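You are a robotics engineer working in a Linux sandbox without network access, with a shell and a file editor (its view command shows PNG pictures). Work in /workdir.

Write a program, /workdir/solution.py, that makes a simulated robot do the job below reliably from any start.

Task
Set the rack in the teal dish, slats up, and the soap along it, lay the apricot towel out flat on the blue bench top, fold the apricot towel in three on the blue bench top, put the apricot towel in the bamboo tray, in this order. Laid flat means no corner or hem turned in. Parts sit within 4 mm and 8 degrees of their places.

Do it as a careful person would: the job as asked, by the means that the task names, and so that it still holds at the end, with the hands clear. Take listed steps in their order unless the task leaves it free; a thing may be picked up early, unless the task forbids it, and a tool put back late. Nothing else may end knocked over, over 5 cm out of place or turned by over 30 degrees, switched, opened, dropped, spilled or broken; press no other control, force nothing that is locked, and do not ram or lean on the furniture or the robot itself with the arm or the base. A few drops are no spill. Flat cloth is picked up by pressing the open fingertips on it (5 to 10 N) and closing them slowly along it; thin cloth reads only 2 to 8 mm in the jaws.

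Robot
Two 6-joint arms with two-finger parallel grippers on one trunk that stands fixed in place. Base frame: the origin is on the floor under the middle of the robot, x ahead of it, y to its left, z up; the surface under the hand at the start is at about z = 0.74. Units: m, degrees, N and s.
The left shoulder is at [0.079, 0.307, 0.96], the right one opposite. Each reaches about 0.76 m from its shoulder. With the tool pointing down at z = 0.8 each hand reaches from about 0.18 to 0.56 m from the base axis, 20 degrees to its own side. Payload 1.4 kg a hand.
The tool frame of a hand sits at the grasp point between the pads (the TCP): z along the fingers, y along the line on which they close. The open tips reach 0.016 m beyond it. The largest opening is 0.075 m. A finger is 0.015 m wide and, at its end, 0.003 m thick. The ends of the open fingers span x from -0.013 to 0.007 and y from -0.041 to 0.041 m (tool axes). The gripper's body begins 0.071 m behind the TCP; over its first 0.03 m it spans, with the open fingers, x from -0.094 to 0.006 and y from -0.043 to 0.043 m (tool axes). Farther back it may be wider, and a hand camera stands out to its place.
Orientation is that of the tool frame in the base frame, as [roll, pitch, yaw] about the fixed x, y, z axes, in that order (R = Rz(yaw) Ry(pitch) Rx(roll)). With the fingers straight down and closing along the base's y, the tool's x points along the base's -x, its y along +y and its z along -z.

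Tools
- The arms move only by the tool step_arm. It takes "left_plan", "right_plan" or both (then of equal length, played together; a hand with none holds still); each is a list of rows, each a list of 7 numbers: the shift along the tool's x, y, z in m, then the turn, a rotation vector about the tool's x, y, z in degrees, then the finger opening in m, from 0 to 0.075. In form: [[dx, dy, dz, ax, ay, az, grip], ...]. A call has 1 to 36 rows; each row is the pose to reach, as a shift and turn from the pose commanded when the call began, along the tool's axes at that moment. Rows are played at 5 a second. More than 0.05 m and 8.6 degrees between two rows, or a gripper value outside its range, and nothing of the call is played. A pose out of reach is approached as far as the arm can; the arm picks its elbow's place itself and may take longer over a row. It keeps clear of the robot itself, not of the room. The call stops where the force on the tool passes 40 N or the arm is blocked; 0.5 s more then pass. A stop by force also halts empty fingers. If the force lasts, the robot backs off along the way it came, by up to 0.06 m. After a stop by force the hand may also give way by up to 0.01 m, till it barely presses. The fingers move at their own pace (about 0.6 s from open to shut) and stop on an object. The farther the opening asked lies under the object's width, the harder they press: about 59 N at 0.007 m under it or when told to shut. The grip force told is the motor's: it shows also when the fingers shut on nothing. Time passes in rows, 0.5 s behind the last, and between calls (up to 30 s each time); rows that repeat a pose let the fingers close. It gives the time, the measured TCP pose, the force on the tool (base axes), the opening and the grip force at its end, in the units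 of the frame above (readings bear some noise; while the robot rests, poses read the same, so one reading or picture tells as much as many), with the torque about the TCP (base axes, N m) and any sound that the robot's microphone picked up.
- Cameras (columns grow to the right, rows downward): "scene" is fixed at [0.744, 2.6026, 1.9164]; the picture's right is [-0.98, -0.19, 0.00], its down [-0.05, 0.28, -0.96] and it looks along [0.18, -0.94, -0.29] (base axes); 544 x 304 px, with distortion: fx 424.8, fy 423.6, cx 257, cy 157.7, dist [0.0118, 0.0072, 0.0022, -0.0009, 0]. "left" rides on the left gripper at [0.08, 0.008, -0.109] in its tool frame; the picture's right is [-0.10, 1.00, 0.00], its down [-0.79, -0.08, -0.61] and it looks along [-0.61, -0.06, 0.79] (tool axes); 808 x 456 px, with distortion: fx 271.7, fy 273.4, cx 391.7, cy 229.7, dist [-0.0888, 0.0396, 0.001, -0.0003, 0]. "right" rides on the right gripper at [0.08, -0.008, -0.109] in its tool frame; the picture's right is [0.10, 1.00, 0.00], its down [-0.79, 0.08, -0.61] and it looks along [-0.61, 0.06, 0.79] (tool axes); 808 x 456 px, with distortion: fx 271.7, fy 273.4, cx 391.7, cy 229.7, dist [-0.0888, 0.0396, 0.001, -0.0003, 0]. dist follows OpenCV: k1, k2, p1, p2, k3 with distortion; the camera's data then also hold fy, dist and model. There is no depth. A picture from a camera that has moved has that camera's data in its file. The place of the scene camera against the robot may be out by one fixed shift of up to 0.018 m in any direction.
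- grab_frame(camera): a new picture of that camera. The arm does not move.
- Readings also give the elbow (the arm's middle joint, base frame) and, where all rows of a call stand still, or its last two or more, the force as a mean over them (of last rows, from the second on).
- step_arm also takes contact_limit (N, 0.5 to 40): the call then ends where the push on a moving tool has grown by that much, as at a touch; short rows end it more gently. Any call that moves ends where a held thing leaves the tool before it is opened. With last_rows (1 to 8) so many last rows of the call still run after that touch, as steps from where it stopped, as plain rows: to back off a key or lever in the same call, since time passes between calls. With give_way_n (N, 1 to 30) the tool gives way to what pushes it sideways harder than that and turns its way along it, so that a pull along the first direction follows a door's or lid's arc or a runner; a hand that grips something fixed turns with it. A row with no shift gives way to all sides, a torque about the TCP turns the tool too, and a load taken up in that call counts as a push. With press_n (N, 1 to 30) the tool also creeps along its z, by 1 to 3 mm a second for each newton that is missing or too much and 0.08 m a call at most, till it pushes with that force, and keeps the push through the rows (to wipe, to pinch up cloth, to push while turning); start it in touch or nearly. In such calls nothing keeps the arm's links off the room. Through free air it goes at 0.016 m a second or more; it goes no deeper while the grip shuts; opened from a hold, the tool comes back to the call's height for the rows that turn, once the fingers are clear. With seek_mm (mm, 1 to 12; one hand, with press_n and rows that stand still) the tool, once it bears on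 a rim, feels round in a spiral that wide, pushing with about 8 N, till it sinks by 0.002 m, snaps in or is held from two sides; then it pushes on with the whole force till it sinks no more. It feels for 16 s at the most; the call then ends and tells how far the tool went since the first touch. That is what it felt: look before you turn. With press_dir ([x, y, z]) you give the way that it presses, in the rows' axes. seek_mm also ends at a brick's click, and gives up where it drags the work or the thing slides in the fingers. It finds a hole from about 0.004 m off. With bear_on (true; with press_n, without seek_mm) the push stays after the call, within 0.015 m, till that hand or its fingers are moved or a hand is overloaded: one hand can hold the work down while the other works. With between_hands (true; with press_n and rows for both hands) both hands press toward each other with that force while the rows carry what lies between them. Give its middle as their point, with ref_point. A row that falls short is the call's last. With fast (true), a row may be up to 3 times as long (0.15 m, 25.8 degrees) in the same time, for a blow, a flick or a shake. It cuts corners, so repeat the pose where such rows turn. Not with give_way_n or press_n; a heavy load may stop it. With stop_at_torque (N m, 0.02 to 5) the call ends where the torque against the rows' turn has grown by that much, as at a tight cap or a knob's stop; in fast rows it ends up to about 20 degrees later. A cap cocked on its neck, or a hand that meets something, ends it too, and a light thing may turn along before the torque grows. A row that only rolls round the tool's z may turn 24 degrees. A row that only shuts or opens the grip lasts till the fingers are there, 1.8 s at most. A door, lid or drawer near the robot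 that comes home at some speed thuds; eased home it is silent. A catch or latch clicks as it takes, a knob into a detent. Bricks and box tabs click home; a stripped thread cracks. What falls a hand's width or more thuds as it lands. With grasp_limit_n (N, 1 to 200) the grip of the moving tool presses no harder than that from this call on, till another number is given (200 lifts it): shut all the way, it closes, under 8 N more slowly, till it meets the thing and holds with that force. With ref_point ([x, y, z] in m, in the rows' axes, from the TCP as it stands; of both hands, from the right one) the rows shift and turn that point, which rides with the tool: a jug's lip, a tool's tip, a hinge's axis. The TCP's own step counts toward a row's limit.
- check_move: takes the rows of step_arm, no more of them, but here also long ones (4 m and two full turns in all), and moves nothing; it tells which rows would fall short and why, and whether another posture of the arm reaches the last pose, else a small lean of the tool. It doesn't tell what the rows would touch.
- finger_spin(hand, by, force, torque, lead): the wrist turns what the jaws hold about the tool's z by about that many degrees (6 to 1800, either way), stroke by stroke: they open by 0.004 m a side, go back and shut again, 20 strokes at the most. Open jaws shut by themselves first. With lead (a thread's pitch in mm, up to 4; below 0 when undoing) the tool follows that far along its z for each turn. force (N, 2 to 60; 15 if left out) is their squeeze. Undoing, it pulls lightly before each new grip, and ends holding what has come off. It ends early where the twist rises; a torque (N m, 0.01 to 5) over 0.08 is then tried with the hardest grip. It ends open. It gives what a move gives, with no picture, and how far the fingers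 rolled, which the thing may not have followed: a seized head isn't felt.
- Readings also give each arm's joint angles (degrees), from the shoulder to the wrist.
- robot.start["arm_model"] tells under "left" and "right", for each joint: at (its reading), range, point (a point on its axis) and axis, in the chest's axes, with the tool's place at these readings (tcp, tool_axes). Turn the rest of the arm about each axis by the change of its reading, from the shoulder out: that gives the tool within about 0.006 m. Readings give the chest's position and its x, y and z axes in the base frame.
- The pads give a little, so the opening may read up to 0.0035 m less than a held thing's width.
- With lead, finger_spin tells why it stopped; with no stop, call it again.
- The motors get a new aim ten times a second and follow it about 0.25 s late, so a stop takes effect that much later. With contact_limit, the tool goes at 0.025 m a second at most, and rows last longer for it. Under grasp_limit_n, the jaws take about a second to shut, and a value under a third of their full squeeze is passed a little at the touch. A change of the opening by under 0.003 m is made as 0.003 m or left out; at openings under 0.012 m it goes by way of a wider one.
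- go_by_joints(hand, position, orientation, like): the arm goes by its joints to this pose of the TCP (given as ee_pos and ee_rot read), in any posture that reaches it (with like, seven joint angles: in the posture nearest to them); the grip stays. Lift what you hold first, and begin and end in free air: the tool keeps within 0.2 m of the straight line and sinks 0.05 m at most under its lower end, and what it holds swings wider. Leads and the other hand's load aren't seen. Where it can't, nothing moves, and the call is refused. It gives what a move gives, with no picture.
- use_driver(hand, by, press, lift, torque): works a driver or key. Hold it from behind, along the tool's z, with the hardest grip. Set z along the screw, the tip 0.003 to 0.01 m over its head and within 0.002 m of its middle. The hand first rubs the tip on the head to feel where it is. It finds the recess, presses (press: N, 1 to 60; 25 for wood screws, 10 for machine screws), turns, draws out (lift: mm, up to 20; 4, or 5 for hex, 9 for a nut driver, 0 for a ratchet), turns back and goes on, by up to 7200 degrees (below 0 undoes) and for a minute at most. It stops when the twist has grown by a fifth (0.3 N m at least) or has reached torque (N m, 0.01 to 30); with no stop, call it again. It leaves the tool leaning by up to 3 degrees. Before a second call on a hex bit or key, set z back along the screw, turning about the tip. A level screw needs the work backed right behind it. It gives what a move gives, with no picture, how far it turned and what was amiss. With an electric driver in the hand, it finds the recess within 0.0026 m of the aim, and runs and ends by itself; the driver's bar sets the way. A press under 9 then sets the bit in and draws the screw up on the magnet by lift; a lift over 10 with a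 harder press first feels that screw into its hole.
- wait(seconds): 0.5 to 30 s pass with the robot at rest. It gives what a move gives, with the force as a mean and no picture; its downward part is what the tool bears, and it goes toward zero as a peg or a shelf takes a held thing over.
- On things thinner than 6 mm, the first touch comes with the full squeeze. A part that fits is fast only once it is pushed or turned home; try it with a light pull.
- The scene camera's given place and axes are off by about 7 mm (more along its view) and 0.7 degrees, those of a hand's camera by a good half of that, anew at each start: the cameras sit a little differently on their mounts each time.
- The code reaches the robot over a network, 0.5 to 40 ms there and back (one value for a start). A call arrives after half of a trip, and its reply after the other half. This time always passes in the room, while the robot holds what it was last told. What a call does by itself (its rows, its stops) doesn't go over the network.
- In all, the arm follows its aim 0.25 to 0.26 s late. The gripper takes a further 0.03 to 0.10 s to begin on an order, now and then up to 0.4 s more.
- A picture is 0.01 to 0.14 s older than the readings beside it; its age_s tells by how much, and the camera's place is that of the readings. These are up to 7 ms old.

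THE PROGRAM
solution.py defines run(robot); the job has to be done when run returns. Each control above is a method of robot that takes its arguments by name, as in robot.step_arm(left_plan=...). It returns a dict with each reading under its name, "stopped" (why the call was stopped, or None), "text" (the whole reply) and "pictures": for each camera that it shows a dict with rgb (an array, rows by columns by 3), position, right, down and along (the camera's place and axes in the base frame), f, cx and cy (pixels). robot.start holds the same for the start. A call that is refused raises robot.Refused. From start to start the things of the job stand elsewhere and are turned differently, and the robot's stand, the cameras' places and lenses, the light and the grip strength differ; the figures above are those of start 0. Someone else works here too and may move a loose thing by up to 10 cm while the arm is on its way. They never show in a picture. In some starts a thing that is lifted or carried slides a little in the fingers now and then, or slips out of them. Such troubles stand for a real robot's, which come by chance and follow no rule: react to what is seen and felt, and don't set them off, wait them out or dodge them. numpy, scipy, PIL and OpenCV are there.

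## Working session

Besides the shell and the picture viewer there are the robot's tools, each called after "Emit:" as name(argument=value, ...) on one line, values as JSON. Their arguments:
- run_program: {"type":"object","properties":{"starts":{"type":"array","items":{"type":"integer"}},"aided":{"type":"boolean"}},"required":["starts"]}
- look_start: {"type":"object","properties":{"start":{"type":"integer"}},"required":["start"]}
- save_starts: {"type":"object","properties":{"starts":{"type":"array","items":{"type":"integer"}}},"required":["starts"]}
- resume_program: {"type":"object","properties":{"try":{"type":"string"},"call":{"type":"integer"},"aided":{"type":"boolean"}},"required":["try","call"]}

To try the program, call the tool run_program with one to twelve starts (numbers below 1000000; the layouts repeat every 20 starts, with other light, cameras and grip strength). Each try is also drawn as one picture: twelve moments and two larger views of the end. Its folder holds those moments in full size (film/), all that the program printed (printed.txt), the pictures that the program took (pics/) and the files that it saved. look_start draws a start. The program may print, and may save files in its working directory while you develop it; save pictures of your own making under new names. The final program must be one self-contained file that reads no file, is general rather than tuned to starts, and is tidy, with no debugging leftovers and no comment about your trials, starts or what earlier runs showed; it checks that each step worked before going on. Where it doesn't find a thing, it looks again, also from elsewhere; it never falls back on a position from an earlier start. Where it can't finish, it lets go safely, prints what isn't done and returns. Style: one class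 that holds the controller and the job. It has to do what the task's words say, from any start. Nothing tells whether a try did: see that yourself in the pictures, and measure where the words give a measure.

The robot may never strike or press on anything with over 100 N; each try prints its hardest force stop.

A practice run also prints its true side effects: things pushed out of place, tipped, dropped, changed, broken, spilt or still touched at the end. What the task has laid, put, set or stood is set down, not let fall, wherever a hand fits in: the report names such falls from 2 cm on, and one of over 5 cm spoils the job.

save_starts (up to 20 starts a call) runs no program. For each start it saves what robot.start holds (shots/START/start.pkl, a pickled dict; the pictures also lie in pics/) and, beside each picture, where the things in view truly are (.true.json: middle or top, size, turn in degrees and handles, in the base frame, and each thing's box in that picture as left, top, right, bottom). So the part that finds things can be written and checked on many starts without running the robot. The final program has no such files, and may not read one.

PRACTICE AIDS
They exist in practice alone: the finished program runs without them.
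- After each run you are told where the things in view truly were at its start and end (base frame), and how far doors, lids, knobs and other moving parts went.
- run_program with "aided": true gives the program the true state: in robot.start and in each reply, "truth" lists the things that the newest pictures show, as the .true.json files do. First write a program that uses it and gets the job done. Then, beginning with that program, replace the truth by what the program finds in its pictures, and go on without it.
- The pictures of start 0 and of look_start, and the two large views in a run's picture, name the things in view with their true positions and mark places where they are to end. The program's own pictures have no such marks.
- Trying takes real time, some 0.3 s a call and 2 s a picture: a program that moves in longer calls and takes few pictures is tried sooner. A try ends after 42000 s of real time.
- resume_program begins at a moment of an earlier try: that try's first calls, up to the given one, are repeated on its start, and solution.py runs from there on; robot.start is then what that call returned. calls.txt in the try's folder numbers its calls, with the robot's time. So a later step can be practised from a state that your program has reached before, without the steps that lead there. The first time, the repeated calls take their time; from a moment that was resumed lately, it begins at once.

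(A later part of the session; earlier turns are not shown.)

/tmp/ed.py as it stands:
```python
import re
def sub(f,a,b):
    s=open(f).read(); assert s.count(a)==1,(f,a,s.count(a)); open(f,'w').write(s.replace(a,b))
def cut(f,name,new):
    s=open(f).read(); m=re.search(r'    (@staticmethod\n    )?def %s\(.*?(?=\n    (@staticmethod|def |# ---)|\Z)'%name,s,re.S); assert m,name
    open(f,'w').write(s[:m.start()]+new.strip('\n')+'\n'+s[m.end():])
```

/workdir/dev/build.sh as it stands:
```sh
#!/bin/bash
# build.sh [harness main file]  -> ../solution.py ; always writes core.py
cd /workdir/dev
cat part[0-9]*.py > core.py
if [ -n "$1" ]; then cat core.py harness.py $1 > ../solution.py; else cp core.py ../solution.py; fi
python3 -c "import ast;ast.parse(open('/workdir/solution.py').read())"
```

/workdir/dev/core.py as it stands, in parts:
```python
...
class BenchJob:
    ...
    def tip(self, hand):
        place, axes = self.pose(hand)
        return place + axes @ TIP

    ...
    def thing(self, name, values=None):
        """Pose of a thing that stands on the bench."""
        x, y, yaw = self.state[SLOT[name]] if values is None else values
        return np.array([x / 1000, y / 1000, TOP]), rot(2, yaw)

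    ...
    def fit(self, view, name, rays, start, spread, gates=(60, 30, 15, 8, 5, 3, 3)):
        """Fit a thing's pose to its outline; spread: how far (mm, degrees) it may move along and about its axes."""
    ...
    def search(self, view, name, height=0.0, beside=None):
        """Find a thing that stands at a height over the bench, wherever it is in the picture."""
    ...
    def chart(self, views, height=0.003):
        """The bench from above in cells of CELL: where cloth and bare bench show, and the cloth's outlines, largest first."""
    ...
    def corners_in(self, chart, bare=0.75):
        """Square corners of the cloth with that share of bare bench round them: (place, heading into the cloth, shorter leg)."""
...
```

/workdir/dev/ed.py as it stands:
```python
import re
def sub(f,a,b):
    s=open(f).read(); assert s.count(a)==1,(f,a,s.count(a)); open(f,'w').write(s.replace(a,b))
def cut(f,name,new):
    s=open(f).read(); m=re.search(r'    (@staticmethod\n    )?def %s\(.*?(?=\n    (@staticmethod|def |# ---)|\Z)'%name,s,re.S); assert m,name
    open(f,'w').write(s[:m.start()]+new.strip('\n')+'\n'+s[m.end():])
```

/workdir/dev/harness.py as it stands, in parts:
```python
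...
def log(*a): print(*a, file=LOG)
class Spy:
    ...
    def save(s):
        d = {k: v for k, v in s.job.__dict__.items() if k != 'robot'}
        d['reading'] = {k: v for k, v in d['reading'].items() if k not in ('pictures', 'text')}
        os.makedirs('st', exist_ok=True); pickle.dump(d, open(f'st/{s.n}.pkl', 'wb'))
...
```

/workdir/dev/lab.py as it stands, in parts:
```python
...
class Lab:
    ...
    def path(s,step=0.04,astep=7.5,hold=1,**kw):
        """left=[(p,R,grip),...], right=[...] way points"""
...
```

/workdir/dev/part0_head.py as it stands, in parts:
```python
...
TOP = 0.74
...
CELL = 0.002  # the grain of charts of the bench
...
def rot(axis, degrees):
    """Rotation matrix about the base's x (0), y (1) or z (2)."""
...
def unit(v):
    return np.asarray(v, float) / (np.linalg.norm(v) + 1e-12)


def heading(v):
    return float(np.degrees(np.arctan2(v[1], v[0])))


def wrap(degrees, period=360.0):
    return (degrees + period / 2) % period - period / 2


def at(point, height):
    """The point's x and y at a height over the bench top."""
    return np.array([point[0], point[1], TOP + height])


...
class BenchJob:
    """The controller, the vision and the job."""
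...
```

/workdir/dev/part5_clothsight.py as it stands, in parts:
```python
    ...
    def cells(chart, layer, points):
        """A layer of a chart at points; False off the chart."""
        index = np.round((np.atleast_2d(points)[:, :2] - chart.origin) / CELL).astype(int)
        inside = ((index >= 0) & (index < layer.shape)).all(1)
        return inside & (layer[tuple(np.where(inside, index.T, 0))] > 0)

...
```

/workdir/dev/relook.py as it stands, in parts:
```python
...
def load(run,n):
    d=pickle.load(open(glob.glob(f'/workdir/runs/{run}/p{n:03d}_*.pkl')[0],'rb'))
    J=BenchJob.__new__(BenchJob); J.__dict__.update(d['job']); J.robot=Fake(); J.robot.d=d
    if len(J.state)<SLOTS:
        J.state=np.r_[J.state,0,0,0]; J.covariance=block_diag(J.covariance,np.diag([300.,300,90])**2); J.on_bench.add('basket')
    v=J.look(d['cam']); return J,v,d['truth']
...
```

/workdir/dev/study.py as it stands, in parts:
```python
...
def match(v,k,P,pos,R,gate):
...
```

View /tmp/z.png

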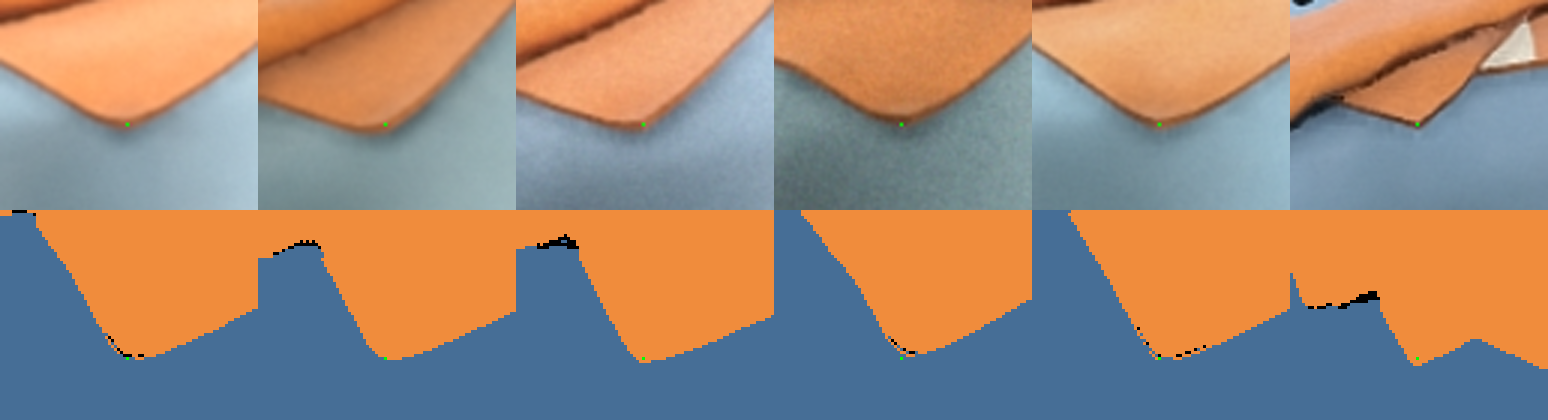

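```bash
cd /workdir/dev; cat > /tmp/c1.py <<'E'
from relook import *
import re,os
from multiprocessing import Pool
def one(a):
    run,n,tag=a
    J,v,T=load(run,n); K=np.array(T['apricot towel']['own_corners'])+np.r_[J.thing('dish')[0][:2]-T['teal soap dish']['centre'][:2],0]
    return dict(run=run,n=n,tag=tag,chart=J.chart([v]),K=K,tip=J.tip(J.robot.d['cam']),cam=J.robot.d['cam'])
if __name__=='__main__':
    jobs=[]
    for d in sorted(glob.glob('/workdir/runs/'+sys.argv[1])):
        n=None
        for l in open(d+'/log.txt'):
            m=re.match(r'(\d+) look',l)
            if m: n=int(m.group(1))
            m=re.search('## (corners|again)',l)
            if m: jobs.append((os.path.basename(d),n,m.group(1)))
    pickle.dump(Pool(2).map(one,jobs),open(sys.argv[2],'wb')); print(len(jobs))
E
cat > /tmp/c2.py <<'E'
from relook import *
from PIL import Image,ImageDraw
J=BenchJob.__new__(BenchJob); D=pickle.load(open(sys.argv[1],'rb')); hit=0; fp=[]; miss=[]; errs=[]
for d in D:
    c=d['chart']; cs=J.corners_in(c,.75 if d['tag']=='corners' else .3); K=d['K']
    near=[i for i in range(4) if K[i,2]<TOP+.012 and np.linalg.norm((K[i]-d['tip'])[:2])<(.2 if d['tag']=='corners' else .09)]
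    for i in near:
        e=min([np.linalg.norm((x[0]-K[i])[:2]) for x in cs]+[1])
        if e<.015: hit+=1; errs.append(e)
        else: miss.append((d,K[i],'ABCD'[i]))
    for x in cs:
        if np.linalg.norm((K-x[0])[:,:2],axis=1).min()>.02 and abs(x[1])<100 and np.linalg.norm((x[0]-d['tip'])[:2])<.2: fp.append((d,x[0],'FP'))
print('hit',hit,'miss',len(miss),'fp',len(fp),'err %.4f'%np.mean(errs))
show=(miss+fp)[:60]; im=Image.new('RGB',(130*12,130*((len(show)+11)//12)))
for j,(d,k,t) in enumerate(show):
    c=d['chart']; a=np.zeros((*c.cloth.shape,3),np.uint8); a[c.cloth>0]=(240,140,60); a[c.bare]=(70,110,150)
    m=np.round((k[:2]-c.origin)/CELL).astype(int); a[m[0],m[1]]=(0,255,0); a=np.pad(a,((40,40),(40,40),(0,0))); m+=40
    b=Image.fromarray(cv2.resize(a[m[0]-32:m[0]+32,m[1]-32:m[1]+32][::-1,::-1],None,fx=2,fy=2,interpolation=0)); ImageDraw.Draw(b).text((1,1),f"{d['run'][-3:]}/{d['n']} {t} {d['tag'][0]}",fill=(255,255,255)); im.paste(b,(130*(j%12),130*(j//12)))
im.save('/tmp/z.png')
E
export PYTHONPATH=$PYTHONPATH:.; time python3 /tmp/c1.py '035*' /tmp/charts35.pkl; python3 /tmp/c2.py /tmp/charts35.pkl
```

```text
141
hit 91 miss 40 fp 10 err 0.0041
real	0m38.173s
user	1m14.457s
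sys	0m1.046s
```

View /tmp/z.png

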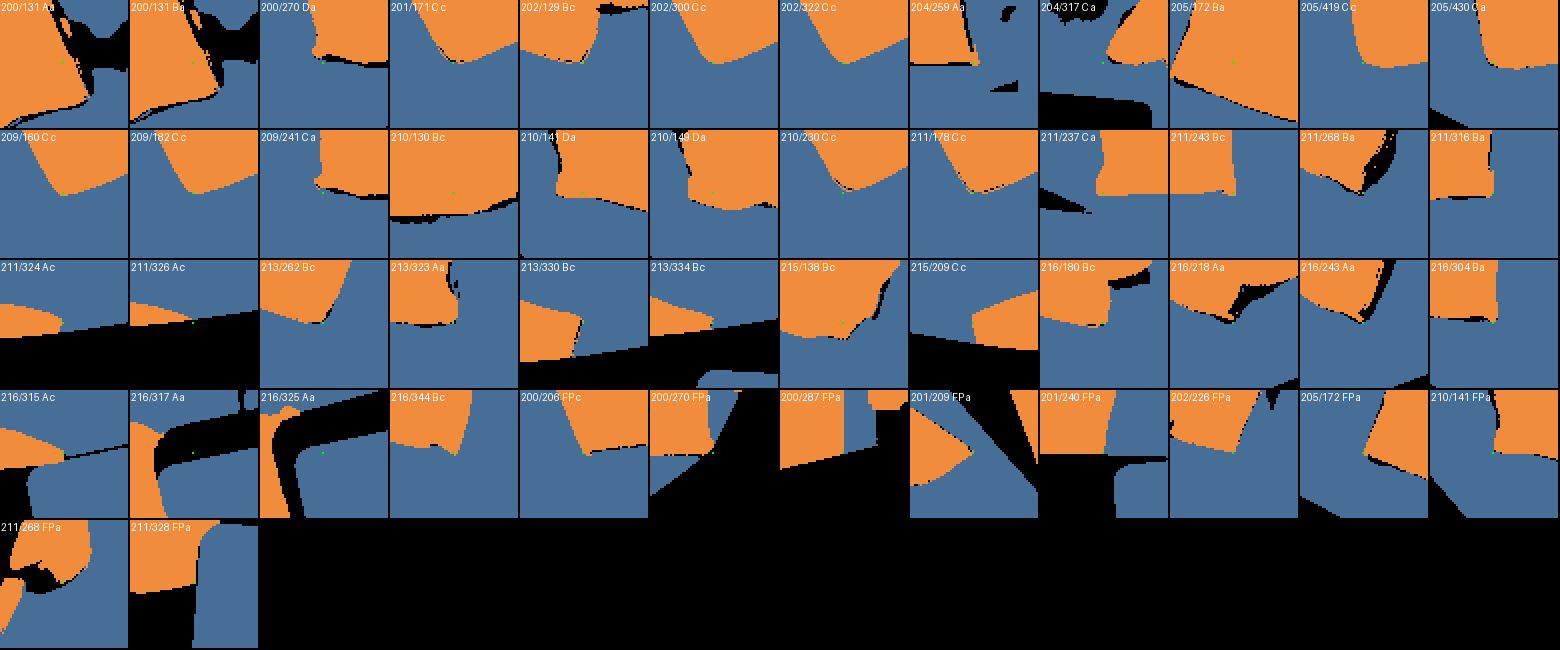

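```bash
cd /workdir/dev; mkdir -p old35; cp part*.py old35/; python3 - <<'E'
from ed import *
cut('part5_clothsight.py','corners_in','''
    def fit_corner(self, chart, point, inward):
        """The square wedge near a point and a heading that best fits the cloth: (misfit, apex, heading)."""
        leg = np.array([[a, b] for a in np.arange(0.008, 0.042, 0.003) for b in (0.002, 0.005, -0.002, -0.005)])
        marks = np.vstack([leg, leg[:, ::-1]])
        shifts = (np.indices((11, 11)).reshape(2, -1).T - 5) * CELL
        fits = []
        for way in inward + np.arange(-20, 21, 4):
            points = point + shifts[:, None] + marks @ rot(2, way - 45)[:2, :2].T
            misfit = (self.cells(chart, chart.cloth, points.reshape(-1, 2)).reshape(len(shifts), -1) != (marks.min(1) > 0)).mean(1)
            fits += [(misfit.min(), point + shifts[misfit == misfit.min()].mean(0), way)]
        return min(fits, key=lambda fit: fit[0])

    def corners_in(self, chart, bare=0.75):
        """Square corners of the cloth with that share of bare bench round them: (place, heading into the cloth, shorter leg)."""
        found, steps = [], np.arange(0.0, 0.1, 0.005)[:, None]
        for outline in chart.outlines:
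            ring = np.vstack([outline, outline[:1]])
            marks = np.r_[0, np.cumsum(np.linalg.norm(np.diff(ring, axis=0), axis=1))]
            line = np.stack([np.interp(np.arange(0, marks[-1], CELL), marks, ring[:, k]) for k in range(2)], 1)
            ahead, behind = np.roll(line, -15, 0) - line, np.roll(line, 15, 0) - line
            sharp = (ahead * behind).sum(1) / (np.linalg.norm(ahead, axis=1) * np.linalg.norm(behind, axis=1) + 1e-9)
            for i in np.flatnonzero((sharp > -0.55) & (sharp >= np.max([np.roll(sharp, k) for k in range(-10, 11)], 0))):
                misfit, apex, inward = self.fit_corner(chart, line[i], heading(unit(ahead[i]) + unit(behind[i])))
                u, v = rot(2, inward - 45)[:2, :2].T
                sides = [[apex + steps * a + aside * b for aside in (0.007, -0.009)] for a, b in ((u, v), (v, u))]
                clear = min(self.cells(chart, chart.bare, outside[:8]).mean() for _, outside in sides)
                legs = [np.argmin(np.r_[(self.cells(chart, chart.cloth, inside) & ~self.cells(chart, chart.cloth, outside))[3:], False]) + 3
                        for inside, outside in sides]
                if misfit < 0.13 and clear > bare:
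                    found.append((at(apex, 0.0), wrap(inward), min(legs) * 0.005))
        return found
''')
E
./build.sh; export PYTHONPATH=$PYTHONPATH:.; sed -i "s/\.75 if d\['tag'\]=='corners' else \.3/float(sys.argv[2]) if d['tag']=='corners' else float(sys.argv[3])/" /tmp/c2.py; time python3 /tmp/c2.py /tmp/charts35.pkl .5 .2
```

```text
hit 115 miss 16 fp 19 err 0.0058
real	0m9.645s
user	0m9.516s
sys	0m0.316s
```

View /tmp/z.png

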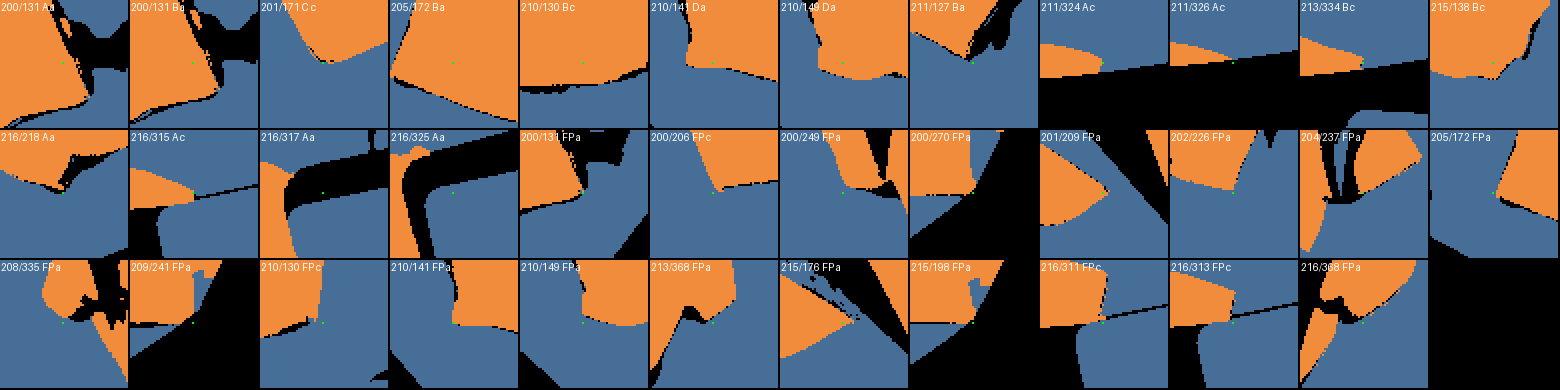

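```bash
cd /workdir/dev; ls; wc -l part*.py; cat build.sh; cat part0_head.py part1_motion.py
```

```text
__pycache__
build.sh
common.py
core.py
dry.py
ed.py
ev.sh
g_common.py
guard.npy
guard.py
harness.py
kin.py
lab.py
last.sh
lay.py
lg.sh
m.py
m_fric.py
m_g1.py
m_parts.py
old
old21
old28
old30
old35
old_air_cloth.txt
overlay.py
part0_head.py
part1_motion.py
part2_vision.py
part3_parts.py
part4_cloth.py
part5_clothsight.py
part6_spread.py
part7_fold.py
part8_job.py
part9_tail.py
relook.py
replay0.py
replay1.py
sh.py
shapefit.py
sheet.py
study.py
study2.py
study3.py
   147 part0_head.py
   184 part1_motion.py
   386 part2_vision.py
   256 part3_parts.py
   221 part4_cloth.py
   122 part5_clothsight.py
   285 part6_spread.py
   154 part7_fold.py
    44 part8_job.py
     3 part9_tail.py
  1802 total
#!/bin/bash
# build.sh [harness main file]  -> ../solution.py ; always writes core.py
cd /workdir/dev
cat part[0-9]*.py > core.py
if [ -n "$1" ]; then cat core.py harness.py $1 > ../solution.py; else cp core.py ../solution.py; fi
python3 -c "import ast;ast.parse(open('/workdir/solution.py').read())"
"""Soap dish and guest towel job for a robot with two soft arms and hand cameras.

The arms' readings are some degrees and millimetres off, so every picture is also used to
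refine a model of each arm and its camera against the bench's edges and the things on it.
All poses in the job are true poses in the base frame; the model turns them into readings.
"""
from types import SimpleNamespace

import cv2
import numpy as np
from scipy.linalg import block_diag
from scipy.spatial.transform import Rotation

HANDS = ("left", "right")
SIDE = {"left": 1, "right": -1}
OTHER = {"left": "right", "right": "left"}

STEPS = ("the rack in the dish", "the soap on the rack", "the towel laid flat", "the towel folded", "the towel in the tray")

# The robot (m, degrees).
SHOULDER = {hand: np.array([0.06, 0.3 * SIDE[hand], 0.96]) for hand in HANDS}
UPPER_ARM, FOREARM, WRIST_DROP, SHOULDER_OUT = 0.264, (0.245, 0.06), 0.074, 0.02
WRIST_TO_TCP = np.array([-0.044, 0.0, -0.1663])
JOINT_LOW = np.array([-148.0, -88.0, 2.0, -88.0, 2.0, -118.0])
JOINT_HIGH = np.array([173.0, 118.0, 175.0, 88.0, 178.0, 118.0])
FRICTION = np.array([0.26, 0.72, 0.35, 0.2, 0.42, 0.31])  # how far each joint trails its aim
FULL_STRETCH = 0.512
DOWN = np.diag([-1.0, 1.0, -1.0])
TIP = np.array([-0.002, 0.0, 0.016])  # middle of the fingertips in the tool frame
FINGER = np.array([[0.007, 0.0, 0.016], [-0.013, 0.0, 0.016], [-0.06, 0.0, -0.06], [0.007, 0.03, -0.06]])
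CAMERA_BODY = np.array([0.087, 0.0, -0.118])
OPEN = 0.075

# The things: length, width, height (m).
TOP = 0.74
SIZE = {"bench": (0.69, 1.186, 0.036), "dish": (0.104, 0.064, 0.016), "rack": (0.09, 0.05, 0.022),
        "soap": (0.07, 0.044, 0.024), "tray": (0.329, 0.209, 0.02), "basket": (0.2, 0.2, 0.035)}
TOWEL = (0.45, 0.26)
CELL = 0.002  # the grain of charts of the bench
STANDING = {"dish": 0.052, "tray": 0.02, "basket": 0.036}  # heights of what the towel has to keep off
HANG = {hand: np.array([0.52, 0.03 * SIDE[hand]]) for hand in HANDS}  # where each hand lets the towel hang
HANG_HEIGHT = 0.635
SIDEWAYS = {hand: -98.0 * SIDE[hand] for hand in HANDS}  # the roll at which cloth leaves the jaws toward the other hand
GRASP_HEIGHT, CARRY_HEIGHT = 0.0135, 0.042  # fingertips over a part's underside; a carried part over the bench
SEAT = {"rack": 0.004, "soap": 0.026}  # height of each part's underside when it is in its place

# What is estimated: for each arm six joint offsets (degrees), the camera's shift (mm) and turn
# (degrees) on its mount, its lens scale (%) and centre (px); for each thing x, y (mm) and turn.
SLOT = {"left": slice(0, 15), "right": slice(15, 30), "bench": slice(30, 33), "dish": slice(33, 36),
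        "tray": slice(36, 39), "rack": slice(39, 42), "soap": slice(42, 45), "basket": slice(45, 48)}
SLOTS = 48
ARM_SPREAD = [0.9, 0.9, 0.9, 2.4, 1.5, 1.3, 2.8, 2.8, 2.8, 0.3, 0.3, 0.3, 1.2, 2.0, 2.0]
EDGE_NOISE = {"bench": 8.0, "tray": 8.0, "basket": 12.0, "dish": 3.5, "rack": 3.5, "soap": 3.5}  # px
JOINT_PLAY = np.array([0.2, 0.2, 0.2, 0.45, 0.5, 0.45])


def rot(axis, degrees):
    """Rotation matrix about the base's x (0), y (1) or z (2)."""
    c, s = np.cos(np.radians(degrees)), np.sin(np.radians(degrees))
    i, j = (axis + 1) % 3, (axis + 2) % 3
    m = np.eye(3)
    m[i, i], m[i, j], m[j, i], m[j, j] = c, -s, s, c
    return m


def turn(vector):
    """Rotation matrix of a rotation vector in degrees."""
    return cv2.Rodrigues(np.radians(np.asarray(vector, float)))[0]


def turn_of(matrix):
    """Rotation vector in degrees of a rotation matrix."""
    return Rotation.from_matrix(matrix).as_rotvec(degrees=True)


def unit(v):
    return np.asarray(v, float) / (np.linalg.norm(v) + 1e-12)


def heading(v):
    return float(np.degrees(np.arctan2(v[1], v[0])))


def wrap(degrees, period=360.0):
    return (degrees + period / 2) % period - period / 2


def at(point, height):
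    """The point's x and y at a height over the bench top."""
    return np.array([point[0], point[1], TOP + height])


def facing(yaw, tilt=0.0, toward=None):
    """Tool orientation: camera looking along yaw, fingers leaning by tilt toward a heading."""
    toward = yaw if toward is None else toward
    return rot(2, toward) @ rot(1, -tilt) @ rot(2, yaw - toward) @ DOWN


def rounded(length, width, radius, z):
    """Points round a rectangle with rounded corners."""
    a = np.radians(np.arange(4)[:, None] * 90 + np.arange(0, 91, 30))
    x = np.array([[1], [-1], [-1], [1]]) * (length / 2 - radius) + radius * np.cos(a)
    y = np.array([[1], [1], [-1], [-1]]) * (width / 2 - radius) + radius * np.sin(a)
    return np.c_[x.ravel(), y.ravel(), np.full(x.size, z)]


def block(length, width, low, high):
    return np.array([[i * length / 2, j * width / 2, z] for i in (-1, 1) for j in (-1, 1) for z in (low, high)])


# Points that span each thing's outline, from the middle of its underside (the bench: of its top).
SHAPE = {
    "bench": block(*SIZE["bench"][:2], -SIZE["bench"][2], 0.0),
    "dish": np.vstack([rounded(0.1041, 0.0641, 0.01, 0.014), rounded(0.1019, 0.0606, 0.0085, 0.0034)]),
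    "rack": np.vstack([block(0.0892, 0.0496, 0.017, 0.022), block(0.077, 0.042, 0.0, 0.017)]),
    "soap": np.vstack([rounded(0.0696 - 2 * k, 0.0438 - 2 * k, 0.0074 - k, z) for k, dz in
                       ((0.0, 0.007), (0.001, 0.0035), (0.0035, 0.001), (0.0065, 0.0)) for z in (dz, 0.024 - dz)]),
    "basket": np.vstack([rounded(0.2, 0.2, 0.016, z) for z in (0.0, 0.035)]),
    "tray": np.vstack([rounded(0.329, 0.209, 0.012, 0.02), rounded(0.321, 0.201, 0.012, 0.0)]),
}


class BenchJob:
    """The controller, the vision and the job."""
    HEM = True

    def __init__(self, robot):
        self.robot = robot
        self.reading = dict(robot.start)
        self.grip = {hand: OPEN for hand in HANDS}
        self.mount = {}
        for hand in HANDS:
            picture = robot.start["pictures"][hand]
            place, axes = self.read_pose(hand)
            self.mount[hand] = (axes.T @ (picture["position"] - place), axes.T @ self.picture_axes(picture))
        self.state = np.zeros(SLOTS)
        self.covariance = np.diag(np.r_[ARM_SPREAD, ARM_SPREAD, [100.0, 100.0, 0.1], [300.0, 300.0, 90.0] * 5] ** 2)
        self.play = {hand: np.zeros(6) for hand in HANDS}
        self.lead = {hand: np.zeros(6) for hand in HANDS}
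        self.bench_colour = {}
        self.found, self.tips_known = set(), set()
        self.on_bench = {"dish", "tray", "basket", "rack", "soap"}
        self.rack_offset = np.zeros(3)
        self.hold = dict.fromkeys(HANDS)  # the towel "anywhere", or a corner that was taken "hanging" or lying "flat"
        self.clamp = dict.fromkeys(HANDS)  # the tool's axes in those of a corner that was taken flat
        self.steps_done = 0

    # ------------------------------------------------------------------ kinematics

    @staticmethod
    def forward(hand, q):
        """TCP pose at six joint angles."""
        axes = rot(2, -SIDE[hand] * q[0])
        place = SHOULDER[hand] + axes[:, 0] * SHOULDER_OUT
        for angle, link in ((q[1], (0, 0, UPPER_ARM)), (q[2] - 90, (FOREARM[0], 0, FOREARM[1])),
                            (q[3] - 90, (0, 0, -WRIST_DROP))):
            axes = axes @ rot(1, angle)
            place = place + axes @ link
        axes = axes @ rot(0, SIDE[hand] * (q[4] - 90)) @ rot(2, SIDE[hand] * q[5])
        return place + axes @ WRIST_TO_TCP, axes @ DOWN

    @staticmethod
    def inverse(hand, place, axes):
        """Joint angles for a TCP pose, and how far the arm is stretched for it."""
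        wrist = place - axes @ DOWN @ WRIST_TO_TCP - SHOULDER[hand]
        swing = heading(wrist)
        local = rot(2, -swing) @ axes @ DOWN
        pitch = np.arctan2(local[0, 2], local[2, 2])
        out = np.hypot(*wrist[:2]) - SHOULDER_OUT + WRIST_DROP * np.sin(pitch)
        up = wrist[2] + WRIST_DROP * np.cos(pitch)
        stretch, forearm = np.hypot(out, up), np.hypot(*FOREARM)
        bend = np.arccos(np.clip((stretch ** 2 - UPPER_ARM ** 2 - forearm ** 2) / (2 * UPPER_ARM * forearm), -1, 1))
        q2 = np.arctan2(out, up) - np.arctan2(forearm * np.sin(bend), UPPER_ARM + forearm * np.cos(bend))
        q3 = bend + np.arctan2(FOREARM[1], FOREARM[0])
        q5 = np.pi / 2 - SIDE[hand] * np.arcsin(np.clip(local[1, 2], -1, 1))
        q6 = SIDE[hand] * np.arctan2(local[1, 0], local[1, 1])
        return np.r_[-SIDE[hand] * swing, np.degrees([q2, q3, pitch - q2 - q3 + np.pi, q5, q6])], stretch

    def slack(self, hand, place, axes, joints=6):
        """How much room the arm has left at a pose, in degrees or mm; below 0 it is out of reach."""
        q, stretch = self.inverse(hand, place, axes)
        q = q - self.offsets(hand)
        return min(*np.minimum(q - JOINT_LOW, JOINT_HIGH - q)[:joints], (FULL_STRETCH - stretch) * 1000)

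    def offsets(self, hand):
        return self.state[SLOT[hand]][:6] + self.play[hand]

    def read_pose(self, hand):
        axes = Rotation.from_euler("xyz", self.reading[hand + "_ee_rot"], degrees=True).as_matrix()
        return np.array(self.reading[hand + "_ee_pos"], float), axes

    def joints(self, hand):
        return self.inverse(hand, *self.read_pose(hand))[0]

    def pose(self, hand):
        """Where the TCP truly is."""
        return self.forward(hand, self.joints(hand) + self.offsets(hand))

    def tip(self, hand):
        place, axes = self.pose(hand)
        return place + axes @ TIP

    def width(self, hand):
        return self.reading[hand + "_gripper_width"]

    # ------------------------------------------------------------------ motion

    def step(self, **arguments):
        reply = self.robot.step_arm(**arguments)
        self.reading.update(reply)
        return reply["stopped"]

    def between(self, hand, start, end, count):
        """Poses from start to end: in a straight line where the arm can follow that, else by its joints."""
        parts = np.arange(1, count + 1) / count
        line = [start[0] + (end[0] - start[0]) * t for t in parts]
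        change = turn_of(end[1] @ start[1].T)
        q0, q1 = self.inverse(hand, *start)[0], self.inverse(hand, *end)[0]
        by_joints = [self.forward(hand, q0 + (q1 - q0) * t) for t in parts]
        least = min(0.0, self.slack(hand, *start), self.slack(hand, *end)) - 1.0
        for way in ([(p, turn(change * t) @ start[1]) for p, t in zip(line, parts)],
                    [(p, pose[1]) for p, pose in zip(line, by_joints)]):
            if all(self.slack(hand, *pose) >= least for pose in way):
                return way
        return by_joints

    def follow(self, ways, pace=0.04, hold=0, **options):
        """Move hands together through equally many (place, axes, opening) each; None keeps a value."""
        last = {hand: self.pose(hand) for hand in ways}
        rows = {hand: [] for hand in ways}
        for goals in zip(*ways.values()):
            ends = {hand: (last[hand][0] if g[0] is None else np.asarray(g[0], float),
                           last[hand][1] if g[1] is None else g[1]) for hand, g in zip(ways, goals)}
            count = 1
            while True:
                legs = {hand: [last[hand]] + self.between(hand, last[hand], ends[hand], count) for hand in ways}
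                excess = max(self.stride(a, b, pace, 7.5) for leg in legs.values() for a, b in zip(leg, leg[1:]))
                if excess <= 1.0 or count > 100:
                    break
                count = max(count + 1, int(np.ceil(count * excess)))
            for hand, goal in zip(ways, goals):
                opening = self.grip[hand] if goal[2] is None else goal[2]
                rows[hand] += [(*pose, opening) for pose in legs[hand][1:]]
                self.grip[hand] = opening
            last = ends
        return self.play_rows({hand: rows[hand] + rows[hand][-1:] * hold for hand in ways}, **options)

    @staticmethod
    def stride(a, b, length, angle):
        """The step between two poses, as a share of the greatest one allowed."""
        return max(np.linalg.norm(b[0] - a[0]) / length, np.linalg.norm(turn_of(b[1] @ a[1].T)) / angle)

    def play_rows(self, rows, yielding=False, **options):
        """Send rows of true poses, with each joint's aim ahead of the joint by what its friction holds back.

        What else an arm falls short by is made up for in the next call; yielding arms don't pull against each other for it.
        """
        aims, limits = {}, np.array([0.0495, 8.5]) * (3 if options.get("fast") else 1)
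        for hand in rows:
            before, lead = self.joints(hand), self.lead[hand]
            aims[hand] = [(before + lead, rows[hand][0][2])]
            for place, axes, opening in rows[hand]:
                q = self.inverse(hand, place, axes)[0] - self.offsets(hand)
                lead = np.clip(lead + 12 * (q - before), -FRICTION, FRICTION)
                aims[hand].append((q + lead, opening))
                before = q
        i = 1
        while i < len(next(iter(aims.values()))):
            if all(self.stride(self.forward(hand, aim[i - 1][0]), self.forward(hand, aim[i][0]), *limits) <= 1
                   for hand, aim in aims.items()):
                i += 1
            else:
                for aim in aims.values():
                    aim.insert(i, ((aim[i - 1][0] + aim[i][0]) / 2, aim[i][1]))
        for first in range(0, i - 1, 36):
            plans = {}
            for hand, aim in aims.items():
                p0, r0 = self.forward(hand, aim[first][0])
                poses = [(*self.forward(hand, q), opening) for q, opening in aim[first + 1:first + 37]]
                plans[hand + "_plan"] = [[float(v) for v in (*(r0.T @ (p - p0)), *turn_of(r0.T @ r), opening)]
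                                         for p, r, opening in poses]
            stopped = self.step(**plans, **options)
            if any(np.linalg.norm(self.forward(hand, aim[:first + 37][-1][0])[0] - self.read_pose(hand)[0]) > 0.04
                   for hand, aim in aims.items()):
                stopped = stopped or "fell short"
            for hand, aim in aims.items():
                self.lead[hand] = np.zeros(6) if stopped else self.lead_left(hand, aim[:first + 37][-1][0], yielding)
            if stopped:
                return stopped
        return None

    def lead_left(self, hand, aim, yielding):
        """How far an aim is taken to lie ahead of the joints: by their friction, and by the pull of cloth between the hands."""
        place, axes = self.read_pose(hand)
        outward = unit(place - self.read_pose(OTHER[hand])[0])
        held_back = max(0.0, (self.forward(hand, aim)[0] - place) @ outward) if yielding else 0.0
        free = self.inverse(hand, place + held_back * outward, axes)[0]
        return free - self.joints(hand) + np.clip(aim - free, -FRICTION, FRICTION)

    def move(self, hand, place=None, axes=None, opening=None, **options):
        return self.follow({hand: [(place, axes, opening)]}, **options)

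    def settle(self, hand, place, axes, within=0.001, tries=4):
        """Work a hand up to a pose against the joints' friction; its height may be off by twice as much."""
        for attempt in range(tries + 1):
            now = self.pose(hand)
            if np.linalg.norm((now[0] - place) * [1, 1, 0.5]) < within and self.stride(now, (now[0], axes), 1, 1.2) < 1:
                return True
            if attempt < tries:
                self.move(hand, place, axes, pace=0.012)
        return False

    def set_grip(self, hands, opening, rows=2, **options):
        for hand in hands:
            self.grip[hand], self.lead[hand] = opening, np.clip(self.lead[hand], -FRICTION, FRICTION)
        return self.step(**{hand + "_plan": [[0.0] * 6 + [float(opening)]] * rows for hand in hands}, **options)

    def rise(self, hands, height):
        """Lift hands straight up until their tips are at least that high over the bench."""
        ways = {}
        for hand in hands:
            lack = TOP + height - self.tip(hand)[2]
            if lack > 0.005:
                ways[hand] = [(self.pose(hand)[0] + [0, 0, lack], None, None)]
        if ways:
            self.follow(ways)

    @staticmethod
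    def rest_pose(hand):
        return np.array([0.27, 0.4 * SIDE[hand], 0.98]), facing(0.0)
```

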